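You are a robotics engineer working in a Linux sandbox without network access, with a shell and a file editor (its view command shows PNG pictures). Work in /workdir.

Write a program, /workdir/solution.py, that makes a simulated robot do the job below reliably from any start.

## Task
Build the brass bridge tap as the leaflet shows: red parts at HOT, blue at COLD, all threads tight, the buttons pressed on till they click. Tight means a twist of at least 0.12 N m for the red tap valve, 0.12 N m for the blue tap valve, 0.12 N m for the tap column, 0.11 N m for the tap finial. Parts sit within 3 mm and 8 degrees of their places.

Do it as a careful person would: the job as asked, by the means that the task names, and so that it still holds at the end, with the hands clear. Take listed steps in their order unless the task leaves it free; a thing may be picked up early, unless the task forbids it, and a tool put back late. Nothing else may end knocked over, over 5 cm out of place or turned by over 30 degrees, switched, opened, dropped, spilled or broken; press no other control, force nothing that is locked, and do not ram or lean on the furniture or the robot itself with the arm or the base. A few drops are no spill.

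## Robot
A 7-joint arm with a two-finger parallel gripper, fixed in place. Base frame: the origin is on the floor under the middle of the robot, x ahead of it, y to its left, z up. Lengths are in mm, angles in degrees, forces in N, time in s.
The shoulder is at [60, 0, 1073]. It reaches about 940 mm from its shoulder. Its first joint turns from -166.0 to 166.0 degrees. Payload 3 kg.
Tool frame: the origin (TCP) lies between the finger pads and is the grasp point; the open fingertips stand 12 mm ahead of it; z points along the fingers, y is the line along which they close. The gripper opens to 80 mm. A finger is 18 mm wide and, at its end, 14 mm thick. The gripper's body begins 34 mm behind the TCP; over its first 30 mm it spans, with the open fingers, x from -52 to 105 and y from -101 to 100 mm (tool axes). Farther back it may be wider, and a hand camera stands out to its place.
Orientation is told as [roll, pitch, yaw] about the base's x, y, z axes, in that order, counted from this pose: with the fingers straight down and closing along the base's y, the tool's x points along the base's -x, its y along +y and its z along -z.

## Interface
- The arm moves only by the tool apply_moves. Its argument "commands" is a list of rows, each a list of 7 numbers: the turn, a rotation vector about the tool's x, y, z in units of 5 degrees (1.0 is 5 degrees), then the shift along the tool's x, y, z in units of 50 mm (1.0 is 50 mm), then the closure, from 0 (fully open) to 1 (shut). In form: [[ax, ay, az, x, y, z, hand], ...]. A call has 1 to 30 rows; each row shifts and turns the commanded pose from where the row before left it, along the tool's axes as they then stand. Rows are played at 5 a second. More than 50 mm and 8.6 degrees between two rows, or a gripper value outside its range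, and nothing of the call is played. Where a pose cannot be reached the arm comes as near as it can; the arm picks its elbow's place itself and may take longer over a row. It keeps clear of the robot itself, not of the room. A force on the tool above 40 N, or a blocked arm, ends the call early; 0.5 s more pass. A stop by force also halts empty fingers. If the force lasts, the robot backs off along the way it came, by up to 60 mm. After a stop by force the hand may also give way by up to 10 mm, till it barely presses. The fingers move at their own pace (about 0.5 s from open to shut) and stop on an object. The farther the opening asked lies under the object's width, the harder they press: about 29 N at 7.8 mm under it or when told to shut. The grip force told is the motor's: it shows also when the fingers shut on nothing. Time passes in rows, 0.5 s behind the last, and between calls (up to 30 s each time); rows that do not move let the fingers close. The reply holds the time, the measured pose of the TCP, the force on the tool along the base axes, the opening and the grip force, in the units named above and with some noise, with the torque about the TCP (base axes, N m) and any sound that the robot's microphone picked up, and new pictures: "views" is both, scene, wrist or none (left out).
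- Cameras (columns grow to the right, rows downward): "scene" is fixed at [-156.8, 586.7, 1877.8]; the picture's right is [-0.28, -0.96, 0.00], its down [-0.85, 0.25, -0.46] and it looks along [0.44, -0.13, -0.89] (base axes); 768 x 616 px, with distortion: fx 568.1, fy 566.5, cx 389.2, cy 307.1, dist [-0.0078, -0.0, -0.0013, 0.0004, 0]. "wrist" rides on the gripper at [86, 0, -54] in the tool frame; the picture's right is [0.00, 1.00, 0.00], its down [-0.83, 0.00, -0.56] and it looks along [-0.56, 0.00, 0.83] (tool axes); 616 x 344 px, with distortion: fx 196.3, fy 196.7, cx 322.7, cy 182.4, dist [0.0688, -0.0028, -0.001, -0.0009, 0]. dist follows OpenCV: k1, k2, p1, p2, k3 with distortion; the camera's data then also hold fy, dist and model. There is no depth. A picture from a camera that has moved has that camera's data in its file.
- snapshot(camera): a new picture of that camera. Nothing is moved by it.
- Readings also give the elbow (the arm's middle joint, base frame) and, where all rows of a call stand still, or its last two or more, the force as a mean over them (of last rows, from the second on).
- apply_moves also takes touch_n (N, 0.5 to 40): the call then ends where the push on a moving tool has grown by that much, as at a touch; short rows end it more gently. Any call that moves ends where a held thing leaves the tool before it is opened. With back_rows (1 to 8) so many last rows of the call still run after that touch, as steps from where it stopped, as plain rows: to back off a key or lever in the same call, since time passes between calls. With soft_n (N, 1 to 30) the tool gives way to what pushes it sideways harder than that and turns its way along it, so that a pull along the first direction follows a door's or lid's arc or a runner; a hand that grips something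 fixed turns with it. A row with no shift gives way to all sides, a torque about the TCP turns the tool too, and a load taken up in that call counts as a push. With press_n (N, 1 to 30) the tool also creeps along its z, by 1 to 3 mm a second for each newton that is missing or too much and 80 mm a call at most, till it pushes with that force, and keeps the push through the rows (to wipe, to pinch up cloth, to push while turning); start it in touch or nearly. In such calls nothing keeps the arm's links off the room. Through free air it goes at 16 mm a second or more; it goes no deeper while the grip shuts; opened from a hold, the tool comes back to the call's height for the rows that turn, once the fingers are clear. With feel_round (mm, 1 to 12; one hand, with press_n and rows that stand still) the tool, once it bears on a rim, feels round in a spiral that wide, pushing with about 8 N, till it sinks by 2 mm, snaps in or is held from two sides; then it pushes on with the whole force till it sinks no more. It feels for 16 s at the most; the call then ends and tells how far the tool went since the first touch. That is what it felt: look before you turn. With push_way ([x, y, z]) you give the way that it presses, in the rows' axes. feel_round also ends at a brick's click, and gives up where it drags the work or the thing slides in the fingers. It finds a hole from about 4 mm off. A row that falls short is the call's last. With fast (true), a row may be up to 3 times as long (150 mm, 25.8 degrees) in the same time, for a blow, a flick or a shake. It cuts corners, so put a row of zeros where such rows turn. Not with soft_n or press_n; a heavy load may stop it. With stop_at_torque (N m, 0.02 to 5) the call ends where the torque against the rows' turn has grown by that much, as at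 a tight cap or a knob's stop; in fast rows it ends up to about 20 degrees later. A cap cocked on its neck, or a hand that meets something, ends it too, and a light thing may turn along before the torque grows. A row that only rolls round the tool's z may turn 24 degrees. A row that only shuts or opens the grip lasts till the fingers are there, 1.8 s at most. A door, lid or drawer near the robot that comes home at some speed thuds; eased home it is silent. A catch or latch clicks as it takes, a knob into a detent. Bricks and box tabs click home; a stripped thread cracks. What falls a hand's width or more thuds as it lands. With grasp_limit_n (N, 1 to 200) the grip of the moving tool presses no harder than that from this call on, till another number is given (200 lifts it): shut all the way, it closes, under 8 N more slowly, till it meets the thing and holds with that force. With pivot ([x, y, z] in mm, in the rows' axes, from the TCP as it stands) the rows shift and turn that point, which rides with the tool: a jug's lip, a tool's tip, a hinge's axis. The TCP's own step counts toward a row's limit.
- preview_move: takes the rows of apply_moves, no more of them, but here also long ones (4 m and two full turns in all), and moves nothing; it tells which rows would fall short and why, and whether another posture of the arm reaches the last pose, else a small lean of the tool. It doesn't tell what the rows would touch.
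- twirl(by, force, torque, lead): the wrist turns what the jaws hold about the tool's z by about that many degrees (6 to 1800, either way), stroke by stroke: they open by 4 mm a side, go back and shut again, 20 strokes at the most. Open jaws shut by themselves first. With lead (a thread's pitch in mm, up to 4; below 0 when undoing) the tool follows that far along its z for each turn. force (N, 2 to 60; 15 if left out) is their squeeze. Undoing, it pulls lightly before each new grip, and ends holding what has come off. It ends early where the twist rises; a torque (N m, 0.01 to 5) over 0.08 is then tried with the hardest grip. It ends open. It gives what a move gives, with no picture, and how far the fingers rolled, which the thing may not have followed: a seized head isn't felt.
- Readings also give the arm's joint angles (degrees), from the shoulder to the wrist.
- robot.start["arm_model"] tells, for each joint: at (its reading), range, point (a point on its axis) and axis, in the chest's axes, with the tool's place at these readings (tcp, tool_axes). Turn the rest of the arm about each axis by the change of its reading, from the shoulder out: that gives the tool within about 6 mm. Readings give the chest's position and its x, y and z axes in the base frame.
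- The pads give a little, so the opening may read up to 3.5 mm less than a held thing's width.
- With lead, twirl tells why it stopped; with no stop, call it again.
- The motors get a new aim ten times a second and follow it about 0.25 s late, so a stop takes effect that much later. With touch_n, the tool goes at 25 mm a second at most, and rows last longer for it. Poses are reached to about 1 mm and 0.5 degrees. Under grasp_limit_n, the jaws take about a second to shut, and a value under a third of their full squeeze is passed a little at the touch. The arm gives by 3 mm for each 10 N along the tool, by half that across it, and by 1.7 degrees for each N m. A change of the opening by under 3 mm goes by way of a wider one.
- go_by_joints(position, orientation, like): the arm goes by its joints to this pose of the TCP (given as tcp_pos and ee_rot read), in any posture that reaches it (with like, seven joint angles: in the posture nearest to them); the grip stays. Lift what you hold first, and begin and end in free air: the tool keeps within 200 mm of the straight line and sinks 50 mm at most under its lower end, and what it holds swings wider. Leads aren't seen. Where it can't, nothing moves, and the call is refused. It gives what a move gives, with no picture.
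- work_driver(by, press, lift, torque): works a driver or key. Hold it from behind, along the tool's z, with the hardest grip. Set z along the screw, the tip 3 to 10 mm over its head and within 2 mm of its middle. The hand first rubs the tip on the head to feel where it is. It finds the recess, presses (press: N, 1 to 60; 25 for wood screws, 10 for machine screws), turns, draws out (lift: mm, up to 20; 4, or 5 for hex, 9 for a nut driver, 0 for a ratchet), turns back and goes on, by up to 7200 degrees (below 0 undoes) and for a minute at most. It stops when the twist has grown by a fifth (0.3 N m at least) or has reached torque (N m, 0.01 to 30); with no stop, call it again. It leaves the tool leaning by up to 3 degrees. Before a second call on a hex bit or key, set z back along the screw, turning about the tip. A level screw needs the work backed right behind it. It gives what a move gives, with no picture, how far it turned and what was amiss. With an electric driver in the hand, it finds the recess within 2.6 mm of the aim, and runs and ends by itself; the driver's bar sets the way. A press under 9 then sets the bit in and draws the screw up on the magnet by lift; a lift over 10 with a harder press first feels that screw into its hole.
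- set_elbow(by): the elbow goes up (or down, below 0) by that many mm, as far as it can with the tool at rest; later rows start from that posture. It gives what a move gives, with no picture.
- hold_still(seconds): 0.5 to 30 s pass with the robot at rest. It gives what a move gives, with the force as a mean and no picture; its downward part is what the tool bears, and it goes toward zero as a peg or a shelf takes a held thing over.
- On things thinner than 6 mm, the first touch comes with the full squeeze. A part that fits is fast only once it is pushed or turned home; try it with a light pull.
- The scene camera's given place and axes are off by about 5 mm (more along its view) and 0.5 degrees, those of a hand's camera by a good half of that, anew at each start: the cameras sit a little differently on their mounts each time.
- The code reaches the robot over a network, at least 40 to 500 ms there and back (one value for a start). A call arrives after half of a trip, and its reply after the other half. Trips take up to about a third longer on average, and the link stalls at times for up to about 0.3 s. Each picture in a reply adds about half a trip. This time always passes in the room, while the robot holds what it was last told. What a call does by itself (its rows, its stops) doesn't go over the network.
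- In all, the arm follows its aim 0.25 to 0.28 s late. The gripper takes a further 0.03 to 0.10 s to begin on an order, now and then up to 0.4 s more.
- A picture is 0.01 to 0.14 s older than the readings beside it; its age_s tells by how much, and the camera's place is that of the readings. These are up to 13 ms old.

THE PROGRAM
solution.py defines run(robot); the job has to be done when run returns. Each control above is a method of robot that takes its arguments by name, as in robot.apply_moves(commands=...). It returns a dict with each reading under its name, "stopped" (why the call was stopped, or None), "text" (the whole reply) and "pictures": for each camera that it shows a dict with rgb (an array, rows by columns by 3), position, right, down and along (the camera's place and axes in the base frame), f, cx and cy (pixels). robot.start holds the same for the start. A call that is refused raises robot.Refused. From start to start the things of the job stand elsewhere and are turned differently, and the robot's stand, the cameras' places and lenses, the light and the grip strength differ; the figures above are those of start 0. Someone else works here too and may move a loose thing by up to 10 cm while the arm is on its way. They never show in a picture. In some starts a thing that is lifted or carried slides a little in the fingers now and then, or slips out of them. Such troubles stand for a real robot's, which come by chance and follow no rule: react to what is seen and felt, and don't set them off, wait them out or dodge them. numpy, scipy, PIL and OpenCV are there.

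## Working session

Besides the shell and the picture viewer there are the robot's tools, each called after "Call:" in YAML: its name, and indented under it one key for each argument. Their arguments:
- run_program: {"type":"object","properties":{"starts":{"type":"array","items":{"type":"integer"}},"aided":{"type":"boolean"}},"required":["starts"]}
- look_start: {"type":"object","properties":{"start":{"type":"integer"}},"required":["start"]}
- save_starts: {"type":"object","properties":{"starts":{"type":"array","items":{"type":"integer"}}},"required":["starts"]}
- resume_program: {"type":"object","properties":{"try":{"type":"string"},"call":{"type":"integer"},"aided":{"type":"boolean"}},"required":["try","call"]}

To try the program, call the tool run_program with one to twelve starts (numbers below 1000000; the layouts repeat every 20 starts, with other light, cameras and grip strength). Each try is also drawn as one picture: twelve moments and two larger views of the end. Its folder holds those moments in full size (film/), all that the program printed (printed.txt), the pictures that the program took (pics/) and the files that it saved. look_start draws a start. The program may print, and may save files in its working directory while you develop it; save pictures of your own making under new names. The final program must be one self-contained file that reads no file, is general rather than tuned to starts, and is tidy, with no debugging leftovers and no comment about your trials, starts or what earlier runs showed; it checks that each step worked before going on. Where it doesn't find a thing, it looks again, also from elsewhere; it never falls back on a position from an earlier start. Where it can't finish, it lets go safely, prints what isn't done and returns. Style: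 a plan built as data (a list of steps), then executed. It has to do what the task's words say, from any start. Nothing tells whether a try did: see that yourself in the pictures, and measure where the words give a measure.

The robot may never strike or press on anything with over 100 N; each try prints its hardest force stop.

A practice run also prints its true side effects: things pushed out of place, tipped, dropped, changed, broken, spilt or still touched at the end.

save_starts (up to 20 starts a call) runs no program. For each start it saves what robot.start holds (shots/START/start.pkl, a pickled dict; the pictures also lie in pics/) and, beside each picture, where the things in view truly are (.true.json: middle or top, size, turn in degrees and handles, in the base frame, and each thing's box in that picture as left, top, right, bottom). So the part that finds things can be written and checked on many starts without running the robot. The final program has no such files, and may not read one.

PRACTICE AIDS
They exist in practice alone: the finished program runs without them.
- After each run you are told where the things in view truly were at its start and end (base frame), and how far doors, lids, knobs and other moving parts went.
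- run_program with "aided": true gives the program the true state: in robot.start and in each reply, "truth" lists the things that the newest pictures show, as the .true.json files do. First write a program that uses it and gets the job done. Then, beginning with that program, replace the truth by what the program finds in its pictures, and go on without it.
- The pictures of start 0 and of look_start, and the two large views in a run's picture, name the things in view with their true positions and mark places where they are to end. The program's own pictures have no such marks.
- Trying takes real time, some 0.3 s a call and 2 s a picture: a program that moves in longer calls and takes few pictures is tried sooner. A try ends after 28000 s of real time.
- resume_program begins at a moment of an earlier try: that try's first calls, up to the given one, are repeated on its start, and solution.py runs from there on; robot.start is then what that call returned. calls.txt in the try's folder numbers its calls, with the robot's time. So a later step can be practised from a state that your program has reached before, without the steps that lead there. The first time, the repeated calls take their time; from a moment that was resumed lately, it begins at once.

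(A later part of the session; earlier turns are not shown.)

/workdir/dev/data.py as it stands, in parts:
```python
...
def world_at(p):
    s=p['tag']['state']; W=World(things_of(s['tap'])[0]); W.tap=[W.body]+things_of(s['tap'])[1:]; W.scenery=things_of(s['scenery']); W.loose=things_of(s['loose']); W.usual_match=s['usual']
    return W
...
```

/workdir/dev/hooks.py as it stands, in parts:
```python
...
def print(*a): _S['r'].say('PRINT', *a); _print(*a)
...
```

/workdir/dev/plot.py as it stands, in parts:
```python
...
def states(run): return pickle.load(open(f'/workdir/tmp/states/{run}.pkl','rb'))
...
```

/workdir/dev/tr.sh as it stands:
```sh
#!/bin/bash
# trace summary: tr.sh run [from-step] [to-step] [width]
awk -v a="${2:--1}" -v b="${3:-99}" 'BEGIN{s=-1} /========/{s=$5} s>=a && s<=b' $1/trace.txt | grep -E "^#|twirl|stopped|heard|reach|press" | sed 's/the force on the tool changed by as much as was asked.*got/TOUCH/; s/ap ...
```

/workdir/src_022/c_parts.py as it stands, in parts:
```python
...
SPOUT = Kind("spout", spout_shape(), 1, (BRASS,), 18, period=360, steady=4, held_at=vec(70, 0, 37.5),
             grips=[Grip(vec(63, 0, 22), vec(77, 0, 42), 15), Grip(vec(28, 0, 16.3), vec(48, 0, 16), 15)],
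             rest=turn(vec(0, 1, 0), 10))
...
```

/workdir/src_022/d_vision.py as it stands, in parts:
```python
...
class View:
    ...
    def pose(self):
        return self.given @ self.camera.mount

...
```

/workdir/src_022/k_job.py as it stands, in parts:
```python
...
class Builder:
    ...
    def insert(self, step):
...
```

```bash
cd /workdir; cat tmp/f2.py; python tmp/f2.py 022_start72 022_start60 | cut -c1-200 | tail -40; grep -h "gauge spout" runs/022_start72/trace.txt; grep -h "gauge handle" runs/022_start60/trace.txt
```

```text
import sys; sys.path.insert(0,'dev')
from logrobot import read_pics
for run in sys.argv[1:]:
    out={}
    for p in read_pics('runs/'+run):
        if not p['tag']: continue
        by=p['tag']['by']
        for name in ('red tap valve','blue tap valve','tap column','tap finial'):
            held=p['tag']['state'] and p['tag']['state']['held']
            for u in p['truth'] or []:
                if u['name']==name:
                    col=[v['yaw'] for v in p['truth'] if v['name']=='tap column']
                    rel=col[0] if name=='tap finial' and col else 0
                    short=name.replace('tap ','')
                    if by[0]=='aim' and held and held[0][0]==short: out[name]=[u['yaw']-rel]
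                    elif by[0]=='withdraw' and name in out and len(out[name])==1: out[name].append(u['yaw']-rel)
    print(run,{k.replace('tap ',''):(round((v[0]-v[1])%360,1) if len(v)>1 else None) for k,v in out.items()})
022_start72 {'red valve': 3.0, 'blue valve': 356.0, 'column': 357.0, 'finial': 14.0}
022_start60 {'red valve': 359.0, 'blue valve': 355.0, 'column': 359.0, 'finial': 26.0}
# < gauge spout at the middle post dz=2.2 yaw=-0.2 tilt=0 views=1 cpu=0.8
# < gauge spout at the middle post dz=-1.7 yaw=24.1 tilt=0 views=2 cpu=1.8
# < gauge spout at the middle post dz=2.0 yaw=5.9 tilt=0 views=1 cpu=0.9
# < gauge spout at the middle post dz=2.5 yaw=5.8 tilt=0 views=2 cpu=1.7
# < gauge spout at the middle post dz=-1.3 yaw=0.5 tilt=0 views=1 cpu=0.9
# < gauge spout at the middle post dz=-0.4 yaw=-0.2 tilt=0 views=2 cpu=1.5
# < gauge spout at the middle post dz=0.3 yaw=-0.2 tilt=0 views=2 cpu=1.5
# < gauge handle at HOT dz=0.8 yaw=-0.6 tilt=0 views=1 cpu=0.4
# < gauge handle at COLD None views=2 cpu=0.9
# < gauge handle at COLD dz=-0.6 yaw=-0.1 tilt=0 views=1 cpu=0.4
# < gauge handle at HOT dz=-0.7 yaw=-2.7 tilt=0 views=2 cpu=0.9
# < gauge handle at COLD dz=-0.6 yaw=0.8 tilt=0 views=2 cpu=0.7
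```

```bash
cd /workdir; bash dev/tr.sh runs/022_start60 12 12 230 | head -70
```

```text
# > carry_out ======== 12 spout at the middle post t=1158.9 cpu=166
# < inspect spout c=[308.,488.4,928.8] tilt=11 m=0.62 err=[-0.,-0.6,-0.2] truetilt=10 cpu=3.8
# > pick spout cost=0.0 open=29 lean=11
# < pick held p=[69.9,0.,37.] tilt=[0.,0.,0.] w=15.3
# < measure_held held p=[70.2,-0.,36.2] tilt=[-0.,-0.1,0.] cpu=1.6
# < track_tap True p=[495.2,594.3,904.] yaw=-27.30
359 n=27 touch=5 t=1193.6 p=[473.6,527.5,1139.8] F=[-0.5,-1.7,-0.7] T=[-0.03,0.05,0.05] w=15.3 g=22.1 stopped in row 9: TOUCH
360 n=10 press=5 feel_=3 push_=[-0.007, 0.002, 1.0] t=1200.1 p=[471.9,520.9,1117.1] F=[0.7,-0.3,0.7] T=[-0.01,0.03,-0.04] w=15.3 g=22.2  the tool went since the first touch: [-1.6, -6.6, -22.8] stopped in row 10: it sank and bears
# < lower False foot=184.1
# < measure_held held p=[74.3,0.,25.9] tilt=[0.,8.5,0.] cpu=1.7
# < track_tap True p=[495.5,593.6,904.] yaw=-26.98
# < measure_held held p=[73.4,0.,26.4] tilt=[0.,7.9,0.] cpu=1.4
# < track_tap True p=[496.3,597.5,904.] yaw=-28.98
371 n=27 touch=5 t=1216.0 p=[472.9,532.6,1151.0] F=[0.4,0.3,-1.2] T=[-0.06,0.01,-0.02] w=15.4 g=22.3 stopped in row 4: TOUCH
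372 n=10 press=5 feel_=3 push_=[0.134, -0.0, 0.991] t=1225.6 p=[470.7,523.4,1111.6] F=[-1.2,-0.8,0.1] T=[0.09,-0.04,0.01] w=15.3 g=22.0  the tool went since the first touch: [-2.2, -8.7, -38.5]
# < lower False foot=181.7
# < measure_held held p=[77.6,0.,6.9] tilt=[0.,18.5,0.] cpu=1.5
# < track_tap False p=[496.3,597.5,904.] yaw=-28.98
# > find_tap 
# < track_tap False p=[496.3,597.5,904.] yaw=-28.98
# < track_tap False p=[612.3,573.5,904.] yaw=-150.00
# < track_tap False p=[496.3,597.5,904.] yaw=-28.98
# < track_tap False p=[488.3,581.5,904.] yaw=-25.00
# PRINT spout at the middle post: the tap body is not to be seen
# > put_down 
# < measure_held held p=[77.6,-0.,-0.4] tilt=[0.,26.9,0.] cpu=1.5
387 n=9 touch=2.5 t=1257.8 p=[640.0,256.7,943.6] F=[0.5,-0.5,-2.2] T=[0.06,0.01,0.0] w=15.3 g=22.4 stopped in row 9: TOUCH
# < put_down spout c=[639.8,255.8,943.1] tilt=10 m=0.50 err=[-1.2,-2.2,2.1] truetilt=10 cpu=3.3
# < track_tap True p=[495.6,593.8,904.] yaw=-27.33
# < track_tap True p=[495.5,593.7,904.] yaw=-27.18
# < gauge spout at the middle post None views=2 cpu=1.7
# > look_about [463.1,537.5,1093.1]
# < look_about [] cpu=1.5
# < inspect spout c=[641.5,256.7,941.] tilt=11 m=0.64 err=[0.5,-1.3,0.] truetilt=10 cpu=4.5
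# > pick spout cost=0.0 open=29 lean=11
# < pick held p=[69.7,0.,37.7] tilt=[0.,0.,0.] w=15.5
# < measure_held held p=[68.5,-0.,37.9] tilt=[-0.,-0.2,0.] cpu=1.5
# < track_tap True p=[495.3,593.7,904.] yaw=-27.26
412 n=28 touch=5 t=1307.7 p=[472.9,528.0,1110.1] F=[-0.4,-0.3,-1.8] T=[-0.03,0.01,-0.01] w=15.5 g=22.0 stopped in row 21: TOUCH
413 n=10 press=5 feel_=3 push_=[-0.002, 0.005, 1.0] t=1327.1 p=[474.4,526.0,1094.0] F=[-2.0,-7.2,3.9] T=[0.01,0.02,0.01] w=15.5 g=22.0  the tool went since the first touch: [1.2, -1.9, -2.2]
# < lower True foot=153.0
# < track_tap True p=[495.1,593.4,904.] yaw=-27.30
# < gauge spout at the middle post dz=2.6 yaw=-11.9 tilt=0 views=1
# > unwind [4.9, 37.7, 69.4, 75.8, -34.7, 88.5, -183.0]
# < unwind [51.8, -17.6, 1.7, 112.2, 0.4, 85.5, -45.4]
# < track_tap True p=[494.9,593.8,904.] yaw=-27.44
# < track_tap True p=[494.9,593.8,904.] yaw=-27.43
# < gauge spout at the middle post dz=-0.6 yaw=-11.6 tilt=0 views=2 cpu=1.7
# > retake spout at the middle post
429 n=4 touch=5 t=1367.2 p=[490.4,523.9,1095.2] F=[0.4,1.3,0.5] T=[-0.03,-0.02,-0.01] w=15.1 g=21.9 stopped in row 4: TOUCH
# < lower True foot=153.8
# < track_tap True p=[495.3,593.4,904.] yaw=-27.17
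# < gauge spout at the middle post dz=0.3 yaw=0.5 tilt=0 views=1
# > carry_out ======== 12 spout at the middle post t=1810.5 cpu=217
# < track_tap True p=[495.6,594.2,904.] yaw=-27.11
# < track_tap True p=[495.7,594.1,904.] yaw=-27.10
# < gauge spout at the middle post dz=10.3 yaw=17.8 tilt=0 views=2 cpu=1.4
# > retake spout at the middle post
510 n=8 touch=5 t=1829.8 p=[463.9,531.2,1107.2] F=[1.3,-0.5,0.1] T=[-0.03,0.08,-0.02] w=15.4 g=21.9 stopped in row 3: TOUCH
511 n=10 press=5 feel_=3 push_=[-0.0, -0.0, 1.0] t=1834.2 p=[463.8,530.7,1106.7] F=[0.9,3.2,1.4] T=[0.01,-0.03,-0.01] w=15.4 g=21.7  the tool went since the first touch: [0.0, -0.4, -0.3] stopped in row 10: it sank and bears again
# < lower True foot=165.8
# < track_tap True p=[495.2,593.9,904.] yaw=-27.31
# < gauge spout at the middle post dz=0.6 yaw=-0.1 tilt=0 views=1
# < track_tap True p=[495.6,593.9,904.] yaw=-27.30
# < gauge handle at HOT dz=-0.7 yaw=-2.7 tilt=0 views=2
# < track_tap True p=[495.6,593.9,904.] yaw=-27.28
# < gauge handle at COLD dz=-0.6 yaw=0.8 tilt=0 views=2
# < track_tap True p=[495.5,593.9,904.] yaw=-27.27
# < gauge red button at HOT dz=-0.5 yaw=0.0 tilt=0 views=2
# < track_tap True p=[495.5,593.9,904.] yaw=-27.27
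```

```bash
cd /workdir; cat > tmp/y1.py <<'EOF'
import sys; sys.path.insert(0,'/workdir/dev')
from plot import *
for run in sys.argv[1:]:
    S=states(run); print(run)
    for s in S[-9:]:
        T={}
        for u in s['truth'] or []: T.setdefault(u['name'],[]).append(u)
        W=world_at(s); sp=[t for t in W.tap if t.kind is SPOUT]
        b=T.get('bridge tap body',[None])[0]; u=T.get('swan spout',[None])[0]
        if b and u: print(s['n'],s['tag']['by'][:2],'body',b['yaw'],b['centre'],round(W.body.pose.yaw,1),'spout',u['yaw'],u['centre'],u['tilt'],sp and round(sp[0].pose.yaw+90,1),[h['yaw'] for h in T.get('cross handle',[])])
EOF
python tmp/y1.py 022_start72 022_start60; bash dev/tr.sh runs/022_start72 12 14 200 | tail -42 | grep -v "track_tap True"
```

```text
022_start72
479 ['examine', 'carry_out'] body -42.0 [299.0, 537.0, 949.0] -41.9 spout -34.0 [261.0, 480.0, 1093.0] 0 -35.9 [48.0, 48.0]
481 ['examine', 'carry_out'] body -42.0 [299.0, 537.0, 949.0] -41.9 spout -34.0 [261.0, 480.0, 1093.0] 0 -35.9 [48.0, 48.0]
492 ['withdraw', 'carry_out'] body -42.0 [299.0, 537.0, 949.0] -41.6 spout -39.0 [255.0, 484.0, 1093.0] 0 -35.8 [48.0, 48.0]
494 ['disturbed', 'build'] body -42.0 [299.0, 537.0, 949.0] -41.5 spout -39.0 [255.0, 484.0, 1093.0] 0 -41.0 [48.0, 48.0]
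496 ['disturbed', 'build'] body -42.0 [299.0, 537.0, 949.0] -41.5 spout -39.0 [255.0, 484.0, 1093.0] 0 -41.0 [48.0, 48.0]
498 ['examine', 'carry_out'] body -42.0 [299.0, 537.0, 949.0] -41.7 spout -39.0 [255.0, 484.0, 1093.0] 0 -41.9 [48.0, 48.0]
500 ['examine', 'carry_out'] body -42.0 [299.0, 537.0, 949.0] -41.7 spout -39.0 [255.0, 484.0, 1093.0] 0 -41.9 [48.0, 48.0]
502 ['disturbed', 'build'] body -42.0 [299.0, 537.0, 949.0] -41.8 spout -39.0 [255.0, 484.0, 1093.0] 0 -41.9 [48.0, 48.0]
504 ['disturbed', 'build'] body -42.0 [299.0, 537.0, 949.0] -41.8 spout -39.0 [255.0, 484.0, 1093.0] 0 -41.9 [48.0, 48.0]
022_start60
472 ['inspect', 'fetch'] body -27.0 [494.0, 594.0, 949.0] -27.2 spout -4.0 [490.0, 524.0, 1091.0] 2 -2.7 [58.0, -26.0]
480 ['aim', 'insert'] body -27.0 [494.0, 594.0, 949.0] -27.2 spout -4.0 [490.0, 524.0, 1091.0] 2 -2.7 [58.0, -26.0]
487 ['aim', 'insert'] body -27.0 [494.0, 594.0, 949.0] -27.1 spout -5.0 [489.0, 524.0, 1091.0] 2 -2.7 [58.0, -26.0]
499 ['withdraw', 'carry_out'] body -27.0 [494.0, 594.0, 949.0] -27.2 spout -12.0 [480.0, 526.0, 1093.0] 0 -2.7 [58.0, -26.0]
501 ['examine', 'carry_out'] body -27.0 [494.0, 594.0, 949.0] -27.2 spout -12.0 [480.0, 526.0, 1093.0] 0 -2.7 [58.0, -26.0]
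503 ['examine', 'carry_out'] body -27.0 [494.0, 594.0, 949.0] -27.2 spout -12.0 [480.0, 526.0, 1093.0] 0 -2.7 [58.0, -26.0]
514 ['withdraw', 'carry_out'] body -27.0 [494.0, 594.0, 949.0] -27.1 spout -26.0 [464.0, 532.0, 1093.0] 0 -9.3 [58.0, -26.0]
516 ['disturbed', 'build'] body -27.0 [494.0, 594.0, 949.0] -27.3 spout -26.0 [464.0, 532.0, 1093.0] 0 -27.4 [58.0, -26.0]
518 ['disturbed', 'build'] body -27.0 [494.0, 594.0, 949.0] -27.3 spout -26.0 [464.0, 532.0, 1093.0] 0 -27.4 [58.0, -26.0]
# > pick finial cost=0.7 open=39.4 lean=0
# < pick held p=[-0.7,0.,15.] tilt=[0.,0.,0.] w=24.4
# < measure_held held p=[-0.7,0.,14.3] tilt=[0.,0.,0.]
457 n=6 touch=5 t=1236.3 p=[299.3,538.1,1127.2] F=[-0.1,0.1,0.6] T=[0.0,-0.01,0.0] w=24.4 g=40.0 stopped in row 5: TOUCH
# < lower True foot=208.9
458 twirl by=1800 force=16 torqu=0.2 lead=1.25 t=1300.9 p=[299.1,536.8,1122.5] F=[0.0,-0.3,1.2] T=[0.0,0.01,-0.02] w=38.8 g=0.1  fingers rolled: 1190.0 strokes: 7
459 twirl by=1800 force=16 torqu=0.2 lead=1.25 t=1363.6 p=[299.1,536.9,1119.5] F=[-0.1,-0.3,0.6] T=[-0.04,0.01,0.0] w=38.8 g=0.1  fingers rolled: 900.0 strokes: 6
460 twirl by=1800 force=16 torqu=0.2 lead=1.25 t=1387.6 p=[299.2,537.0,1119.0] F=[0.5,-0.1,-0.3] T=[0.03,0.0,0.01] w=38.9 g=0.0  fingers rolled: 63.0 strokes: 3 stopped: the twist at the wrist rose to
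# < gauge finial at the middle post dz=-0.6 yaw=0.0 tilt=0 views=1
# > carry_out ======== 12 spout at the middle post t=1389.8 cpu=186
# < gauge spout at the middle post dz=-1.7 yaw=24.1 tilt=0 views=2 cpu=1.8
# > retake spout at the middle post
473 n=11 touch=7 t=1415.2 p=[261.5,479.8,1095.1] F=[0.7,-0.8,-0.2] T=[0.03,0.01,-0.03] w=14.8 g=40.2 stopped in row 10: TOUCH
474 n=6 touch=5 t=1416.6 p=[261.1,480.1,1095.0] F=[-2.1,-0.2,0.1] T=[0.01,0.01,0.09] w=14.8 g=39.7 stopped in row 2: TOUCH
# < lower True foot=153.0
# < gauge spout at the middle post dz=2.0 yaw=5.9 tilt=0 views=1
# < gauge spout at the middle post dz=2.5 yaw=5.8 tilt=0 views=2 cpu=1.7
# > retake spout at the middle post
488 n=5 touch=5 t=1445.3 p=[253.4,485.6,1098.5] F=[0.4,-0.4,0.1] T=[0.03,0.05,-0.01] w=14.9 g=40.3 stopped in row 3: TOUCH
489 n=10 press=5 feel_=3 push_=[-0.0, -0.0, 1.0] t=1459.3 p=[255.0,483.1,1098.2] F=[1.2,-0.9,2.1] T=[-0.06,-0.01,-0.05] w=14.9 g=40.2  the tool went since the first touch: [2.0, -2.4, -0.2] stopped in
# < lower True foot=157.1
# < gauge spout at the middle post dz=-1.3 yaw=0.5 tilt=0 views=1
# < gauge handle at HOT dz=-0.8 yaw=2.8 tilt=0 views=2 cpu=1.0
# < gauge handle at COLD dz=-0.6 yaw=-2.8 tilt=0 views=2 cpu=1.0
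# < gauge red button at HOT dz=-1.4 yaw=0.0 tilt=19 views=2
# < gauge blue button at COLD dz=0.0 yaw=0.0 tilt=0 views=2
# < gauge spout at the middle post dz=-0.4 yaw=-0.2 tilt=0 views=2 cpu=1.5
# < gauge finial at the middle post dz=-0.2 yaw=0.0 tilt=0 views=2
```

```bash
cd /workdir; bash dev/tr.sh runs/022_start62 12 12 230 | grep -v "track_tap True" | head -120
```

```text
# > carry_out ======== 12 spout at the middle post t=940.9 cpu=135
# < inspect spout c=[524.,269.9,940.1] tilt=11 m=0.57 err=[0.,0.9,-0.9] truetilt=10 cpu=3.4
# > pick spout cost=0.0 open=29 lean=11
# PRINT spout at the middle post: the spout slipped out of the fingers
# > look_about [525.7,268.4,988.6]
# < look_about [] cpu=3.3
# < inspect spout c=[527.8,268.7,940.5] tilt=9 m=0.49 err=[-0.2,0.7,-0.5] truetilt=10 cpu=2.2
# > pick spout cost=0.0 open=29 lean=9
# < pick held p=[70.5,0.,36.3] tilt=[0.,0.,0.] w=15.3
370 n=30 t=996.3 p=[403.9,360.7,1080.4] F=[0.1,-0.5,-0.2] T=[-0.05,-0.06,-0.03] w=0.2 g=18.4 heard: thud stopped in row 24: the held thing left the tool
# PRINT spout at the middle post: the spout slipped out of the fingers
# < gauge spout at the middle post None views=2 cpu=1.6
# > look_about [403.9,360.7,1080.4]
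# < look_about [] cpu=4.0
# < inspect spout c=[391.,366.6,916.8] tilt=96 m=0.52 err=[1.,-0.4,-0.2] truetilt=97 cpu=2.9
# > shift spout
# > pick spout cost=34.7 open=29 lean=3
# < pick held p=[65.5,39.1,-0.2] tilt=[56.9,80.,0.] w=14.7
# > put_down 
# < measure_held held p=[65.7,39.1,-0.2] tilt=[56.3,79.5,0.] cpu=1.4
390 n=9 touch=2.5 t=1043.0 p=[474.2,276.3,940.7] F=[-0.9,-0.2,-3.0] T=[0.03,-0.06,-0.04] w=14.7 g=24.2 stopped in row 9: TOUCH
# < put_down spout c=[472.8,278.8,930.4] tilt=94 m=0.50 err=[-0.2,-1.2,1.4] truetilt=97 cpu=3.1
# < inspect spout c=[473.2,279.6,928.8] tilt=96 m=0.53 err=[0.2,-0.4,-0.2] truetilt=97 cpu=6.6
# > pick spout cost=0.0 open=29 lean=39
401 n=5 t=1067.8 p=[475.1,278.0,979.4] F=[0.2,0.3,0.0] T=[-0.01,0.01,0.0] w=0.1 g=19.3 stopped in row 5: the held thing left the tool
# PRINT spout at the middle post: the spout slipped out of the fingers
# > look_about [475.1,278.,979.4]
# < look_about [] cpu=3.3
# < inspect spout c=[472.2,277.1,928.8] tilt=96 m=0.53 err=[1.2,-0.9,-0.2] truetilt=97 cpu=3.1
# > pick spout cost=0.0 open=29 lean=39
# < pick held p=[54.1,39.,38.5] tilt=[40.9,49.6,0.] w=16.0
# < measure_held held p=[54.5,39.,43.8] tilt=[40.2,46.8,0.] cpu=1.0
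# < track_tap False p=[299.7,524.7,903.9] yaw=-40.96
# > find_tap 
# < measure_held held p=[53.7,39.,45.3] tilt=[39.7,44.9,0.]
# < track_tap False p=[299.9,524.9,903.9] yaw=-41.02
427 n=27 touch=5 t=1132.6 p=[236.2,493.2,1149.2] F=[0.7,-2.6,0.5] T=[-0.04,-0.07,-0.15] w=15.4 g=23.7 stopped in row 4: TOUCH
# < lower False foot=210.8
# < measure_held held p=[54.,39.,45.4] tilt=[39.7,44.9,0.] cpu=1.0
# < track_tap False p=[299.9,524.9,903.9] yaw=-41.02
# > find_tap 
# < measure_held held p=[53.8,39.,45.3] tilt=[39.8,45.1,0.] cpu=1.0
# < track_tap False p=[300.1,525.,903.9] yaw=-40.97
439 n=27 touch=5 t=1163.7 p=[234.7,495.1,1151.7] F=[0.0,0.9,-1.4] T=[-0.05,0.02,0.0] w=15.4 g=24.3 stopped in row 3: TOUCH
440 n=10 press=5 feel_=3 push_=[0.643, -0.582, 0.499] t=1172.7 p=[230.9,492.4,1121.3] F=[-1.4,0.3,0.0] T=[-0.05,-0.03,0.03] w=15.4 g=23.7  the tool went since the first touch: [-3.5, -2.5, -30.1] stopped in row 10: it sank and bea
# < lower False foot=191.5
# < measure_held held p=[53.8,39.,45.4] tilt=[39.7,44.8,0.]
# < track_tap False p=[300.1,525.,903.9] yaw=-40.97
# > find_tap 
# < measure_held held p=[54.1,39.,45.5] tilt=[39.7,45.,0.] cpu=1.0
# < measure_held held p=[53.7,39.,46.5] tilt=[39.5,44.,0.]
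# < track_tap False p=[321.4,525.4,903.9] yaw=-41.02
457 n=27 touch=5 t=1212.0 p=[256.7,493.6,1138.3] F=[-0.5,0.2,-0.9] T=[-0.02,-0.02,0.01] w=15.4 g=24.0 stopped in row 8: TOUCH
458 n=10 press=5 feel_=3 push_=[0.639, -0.577, 0.509] t=1223.9 p=[259.8,489.1,1093.7] F=[1.0,-0.6,0.6] T=[0.01,-0.08,-0.02] w=15.3 g=23.5  the tool went since the first touch: [3.1, -4.6, -44.5] stopped in row 10: it sank and bear
# < lower True foot=154.0
# < track_tap False p=[321.4,525.4,903.9] yaw=-41.02
# > unwind [-42.8, -22.7, 120.6, 96.3, -31.5, 99.5, -200.0]
# < unwind [61.4, -17.7, 1.8, 112.2, 0.6, 85.5, -45.5]
# < gauge spout at the middle post None views=2 cpu=1.6
# > look_about [276.4,473.7,1093.]
# < look_about [] cpu=4.0
# < inspect spout c=[315.6,393.,929.2] tilt=105 m=0.41 err=[-0.4,1.,-0.8] truetilt=104 cpu=4.0
# > shift spout
# > pick spout cost=38.3 open=29 lean=26
# < pick held p=[-40.5,16.1,10.7] tilt=[-104.6,-5.2,-0.] w=15.5
# > put_down 
# < measure_held held p=[-41.,16.1,14.1] tilt=[-104.4,-6.5,-0.]
# < put_down spout c=[638.,457.9,919.1] tilt=105 m=0.50 err=[-1.,1.9,2.1] truetilt=97 cpu=2.8
# < inspect spout c=[638.9,457.3,916.8] tilt=96 m=0.46 err=[-0.1,1.3,-0.2] truetilt=97 cpu=3.4
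# > pick spout cost=0.0 open=29 lean=39
# < pick held p=[53.6,39.,39.7] tilt=[40.9,49.6,0.] w=16.1
# < measure_held held p=[53.8,39.,43.8] tilt=[39.9,45.6,0.] cpu=1.1
# < track_tap False p=[299.7,524.4,903.9] yaw=-41.02
# > find_tap 
# < measure_held held p=[52.7,39.,45.2] tilt=[39.6,44.3,0.]
# < track_tap False p=[300.2,524.7,903.9] yaw=-41.10
508 n=27 touch=5 t=1357.7 p=[235.8,493.1,1150.0] F=[0.0,-0.8,-1.1] T=[-0.02,-0.01,0.0] w=16.0 g=23.6 stopped in row 4: TOUCH
# < lower False foot=212.2
# < measure_held held p=[52.7,39.,45.4] tilt=[39.5,44.,0.]
# < measure_held held p=[53.7,39.,44.7] tilt=[39.7,44.8,0.] cpu=1.0
516 n=28 touch=5 t=1370.0 p=[243.8,479.8,1147.9] F=[-0.7,0.2,-1.2] T=[0.02,0.04,0.03] w=15.6 g=24.2 stopped in row 5: TOUCH
517 n=10 press=5 feel_=3 push_=[0.651, -0.573, 0.498] t=1376.4 p=[241.0,479.6,1131.7] F=[-0.7,-0.2,-2.1] T=[-0.05,0.03,0.03] w=15.5 g=23.3  the tool went since the first touch: [-2.7, 0.0, -15.3] stopped in row 10: it sank and bea
# < lower False foot=198.9
# < measure_held held p=[54.4,39.,43.4] tilt=[38.9,41.4,0.]
# < measure_held held p=[53.,39.,44.8] tilt=[38.4,38.8,0.]
# < measure_held held p=[52.1,39.,46.] tilt=[37.9,36.1,0.]
529 n=27 touch=5 t=1395.3 p=[250.6,474.2,1140.9] F=[-0.3,0.3,-1.4] T=[-0.04,0.0,-0.02] w=15.5 g=23.5 stopped in row 7: TOUCH
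530 n=10 press=5 feel_=3 push_=[0.549, -0.572, 0.609] t=1403.1 p=[247.7,470.2,1130.3] F=[-1.4,-0.8,-0.9] T=[0.03,-0.05,0.03] w=15.5 g=24.0  the tool went since the first touch: [-3.1, -3.8, -10.2] stopped in row 10: it sank and be
# < lower False foot=200.3
# PRINT spout at the middle post: it does not go onto its post
# > put_down 
# < measure_held held p=[55.4,39.,41.7] tilt=[38.7,40.4,0.]
535 n=10 touch=2.5 t=1416.9 p=[547.3,236.7,939.3] F=[-0.6,0.5,-1.9] T=[0.09,0.03,-0.02] w=15.3 g=24.1 stopped in row 8: TOUCH
# < put_down spout c=[547.8,233.2,946.5] tilt=84 m=0.50 err=[-1.2,-0.8,17.5] truetilt=97 cpu=2.7
# < gauge spout at the middle post None views=2 cpu=1.5
# > look_about [265.7,463.5,1093.]
# < look_about [] cpu=1.3
# < inspect spout c=[550.6,234.8,928.8] tilt=96 m=0.51 err=[1.6,0.8,-0.2] truetilt=97 cpu=3.5
# > pick spout cost=0.0 open=29 lean=39
# < pick held p=[52.8,39.,40.] tilt=[40.9,49.6,0.] w=16.1
# < measure_held held p=[54.6,39.,46.4] tilt=[39.9,45.6,0.]
# < track_tap False p=[299.6,524.1,903.9] yaw=-41.13
# > find_tap 
# < measure_held held p=[53.1,39.,47.9] tilt=[39.5,44.,0.] cpu=1.0
# < track_tap False p=[300.3,524.6,903.9] yaw=-41.14
566 n=27 touch=5 t=1491.2 p=[234.3,493.4,1142.5] F=[-0.6,-0.1,-1.2] T=[-0.03,0.0,-0.05] w=15.2 g=23.9 stopped in row 7: TOUCH
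567 n=10 press=5 feel_=3 push_=[0.64, -0.574, 0.511] t=1495.1 p=[233.2,492.8,1130.7] F=[-0.6,0.8,-2.2] T=[-0.02,0.1,-0.03] w=15.2 g=23.8  the tool went since the first touch: [-1.2, -0.7, -11.4] stopped in row 10: it sank and bear
# < lower False foot=192.9
# < measure_held held p=[52.3,39.,48.9] tilt=[39.2,42.8,0.]
# < track_tap False p=[300.3,524.6,903.9] yaw=-41.14
# > find_tap 
# < measure_held held p=[51.7,39.,49.5] tilt=[39.1,42.3,0.]
# < track_tap False p=[300.1,524.6,903.9] yaw=-41.12
580 n=27 touch=5 t=1528.0 p=[234.2,493.0,1142.6] F=[0.3,-0.1,-1.1] T=[0.01,0.0,-0.06] w=15.2 g=23.9 stopped in row 7: TOUCH
581 n=10 press=5 feel_=3 push_=[0.617, -0.581, 0.531] t=1534.2 p=[231.1,491.9,1125.6] F=[-0.1,-0.2,0.7] T=[-0.03,-0.1,0.03] w=15.2 g=24.1  the tool went since the first touch: [-3.2, -0.7, -16.0] stopped in row 10: it sank and bea
# < lower False foot=193.0
# < measure_held held p=[50.5,39.,51.2] tilt=[38.8,40.9,0.]
# < track_tap False p=[300.1,524.6,903.9] yaw=-41.12
# > find_tap 
# < measure_held held p=[47.7,39.,56.6] tilt=[38.,36.5,0.]
```

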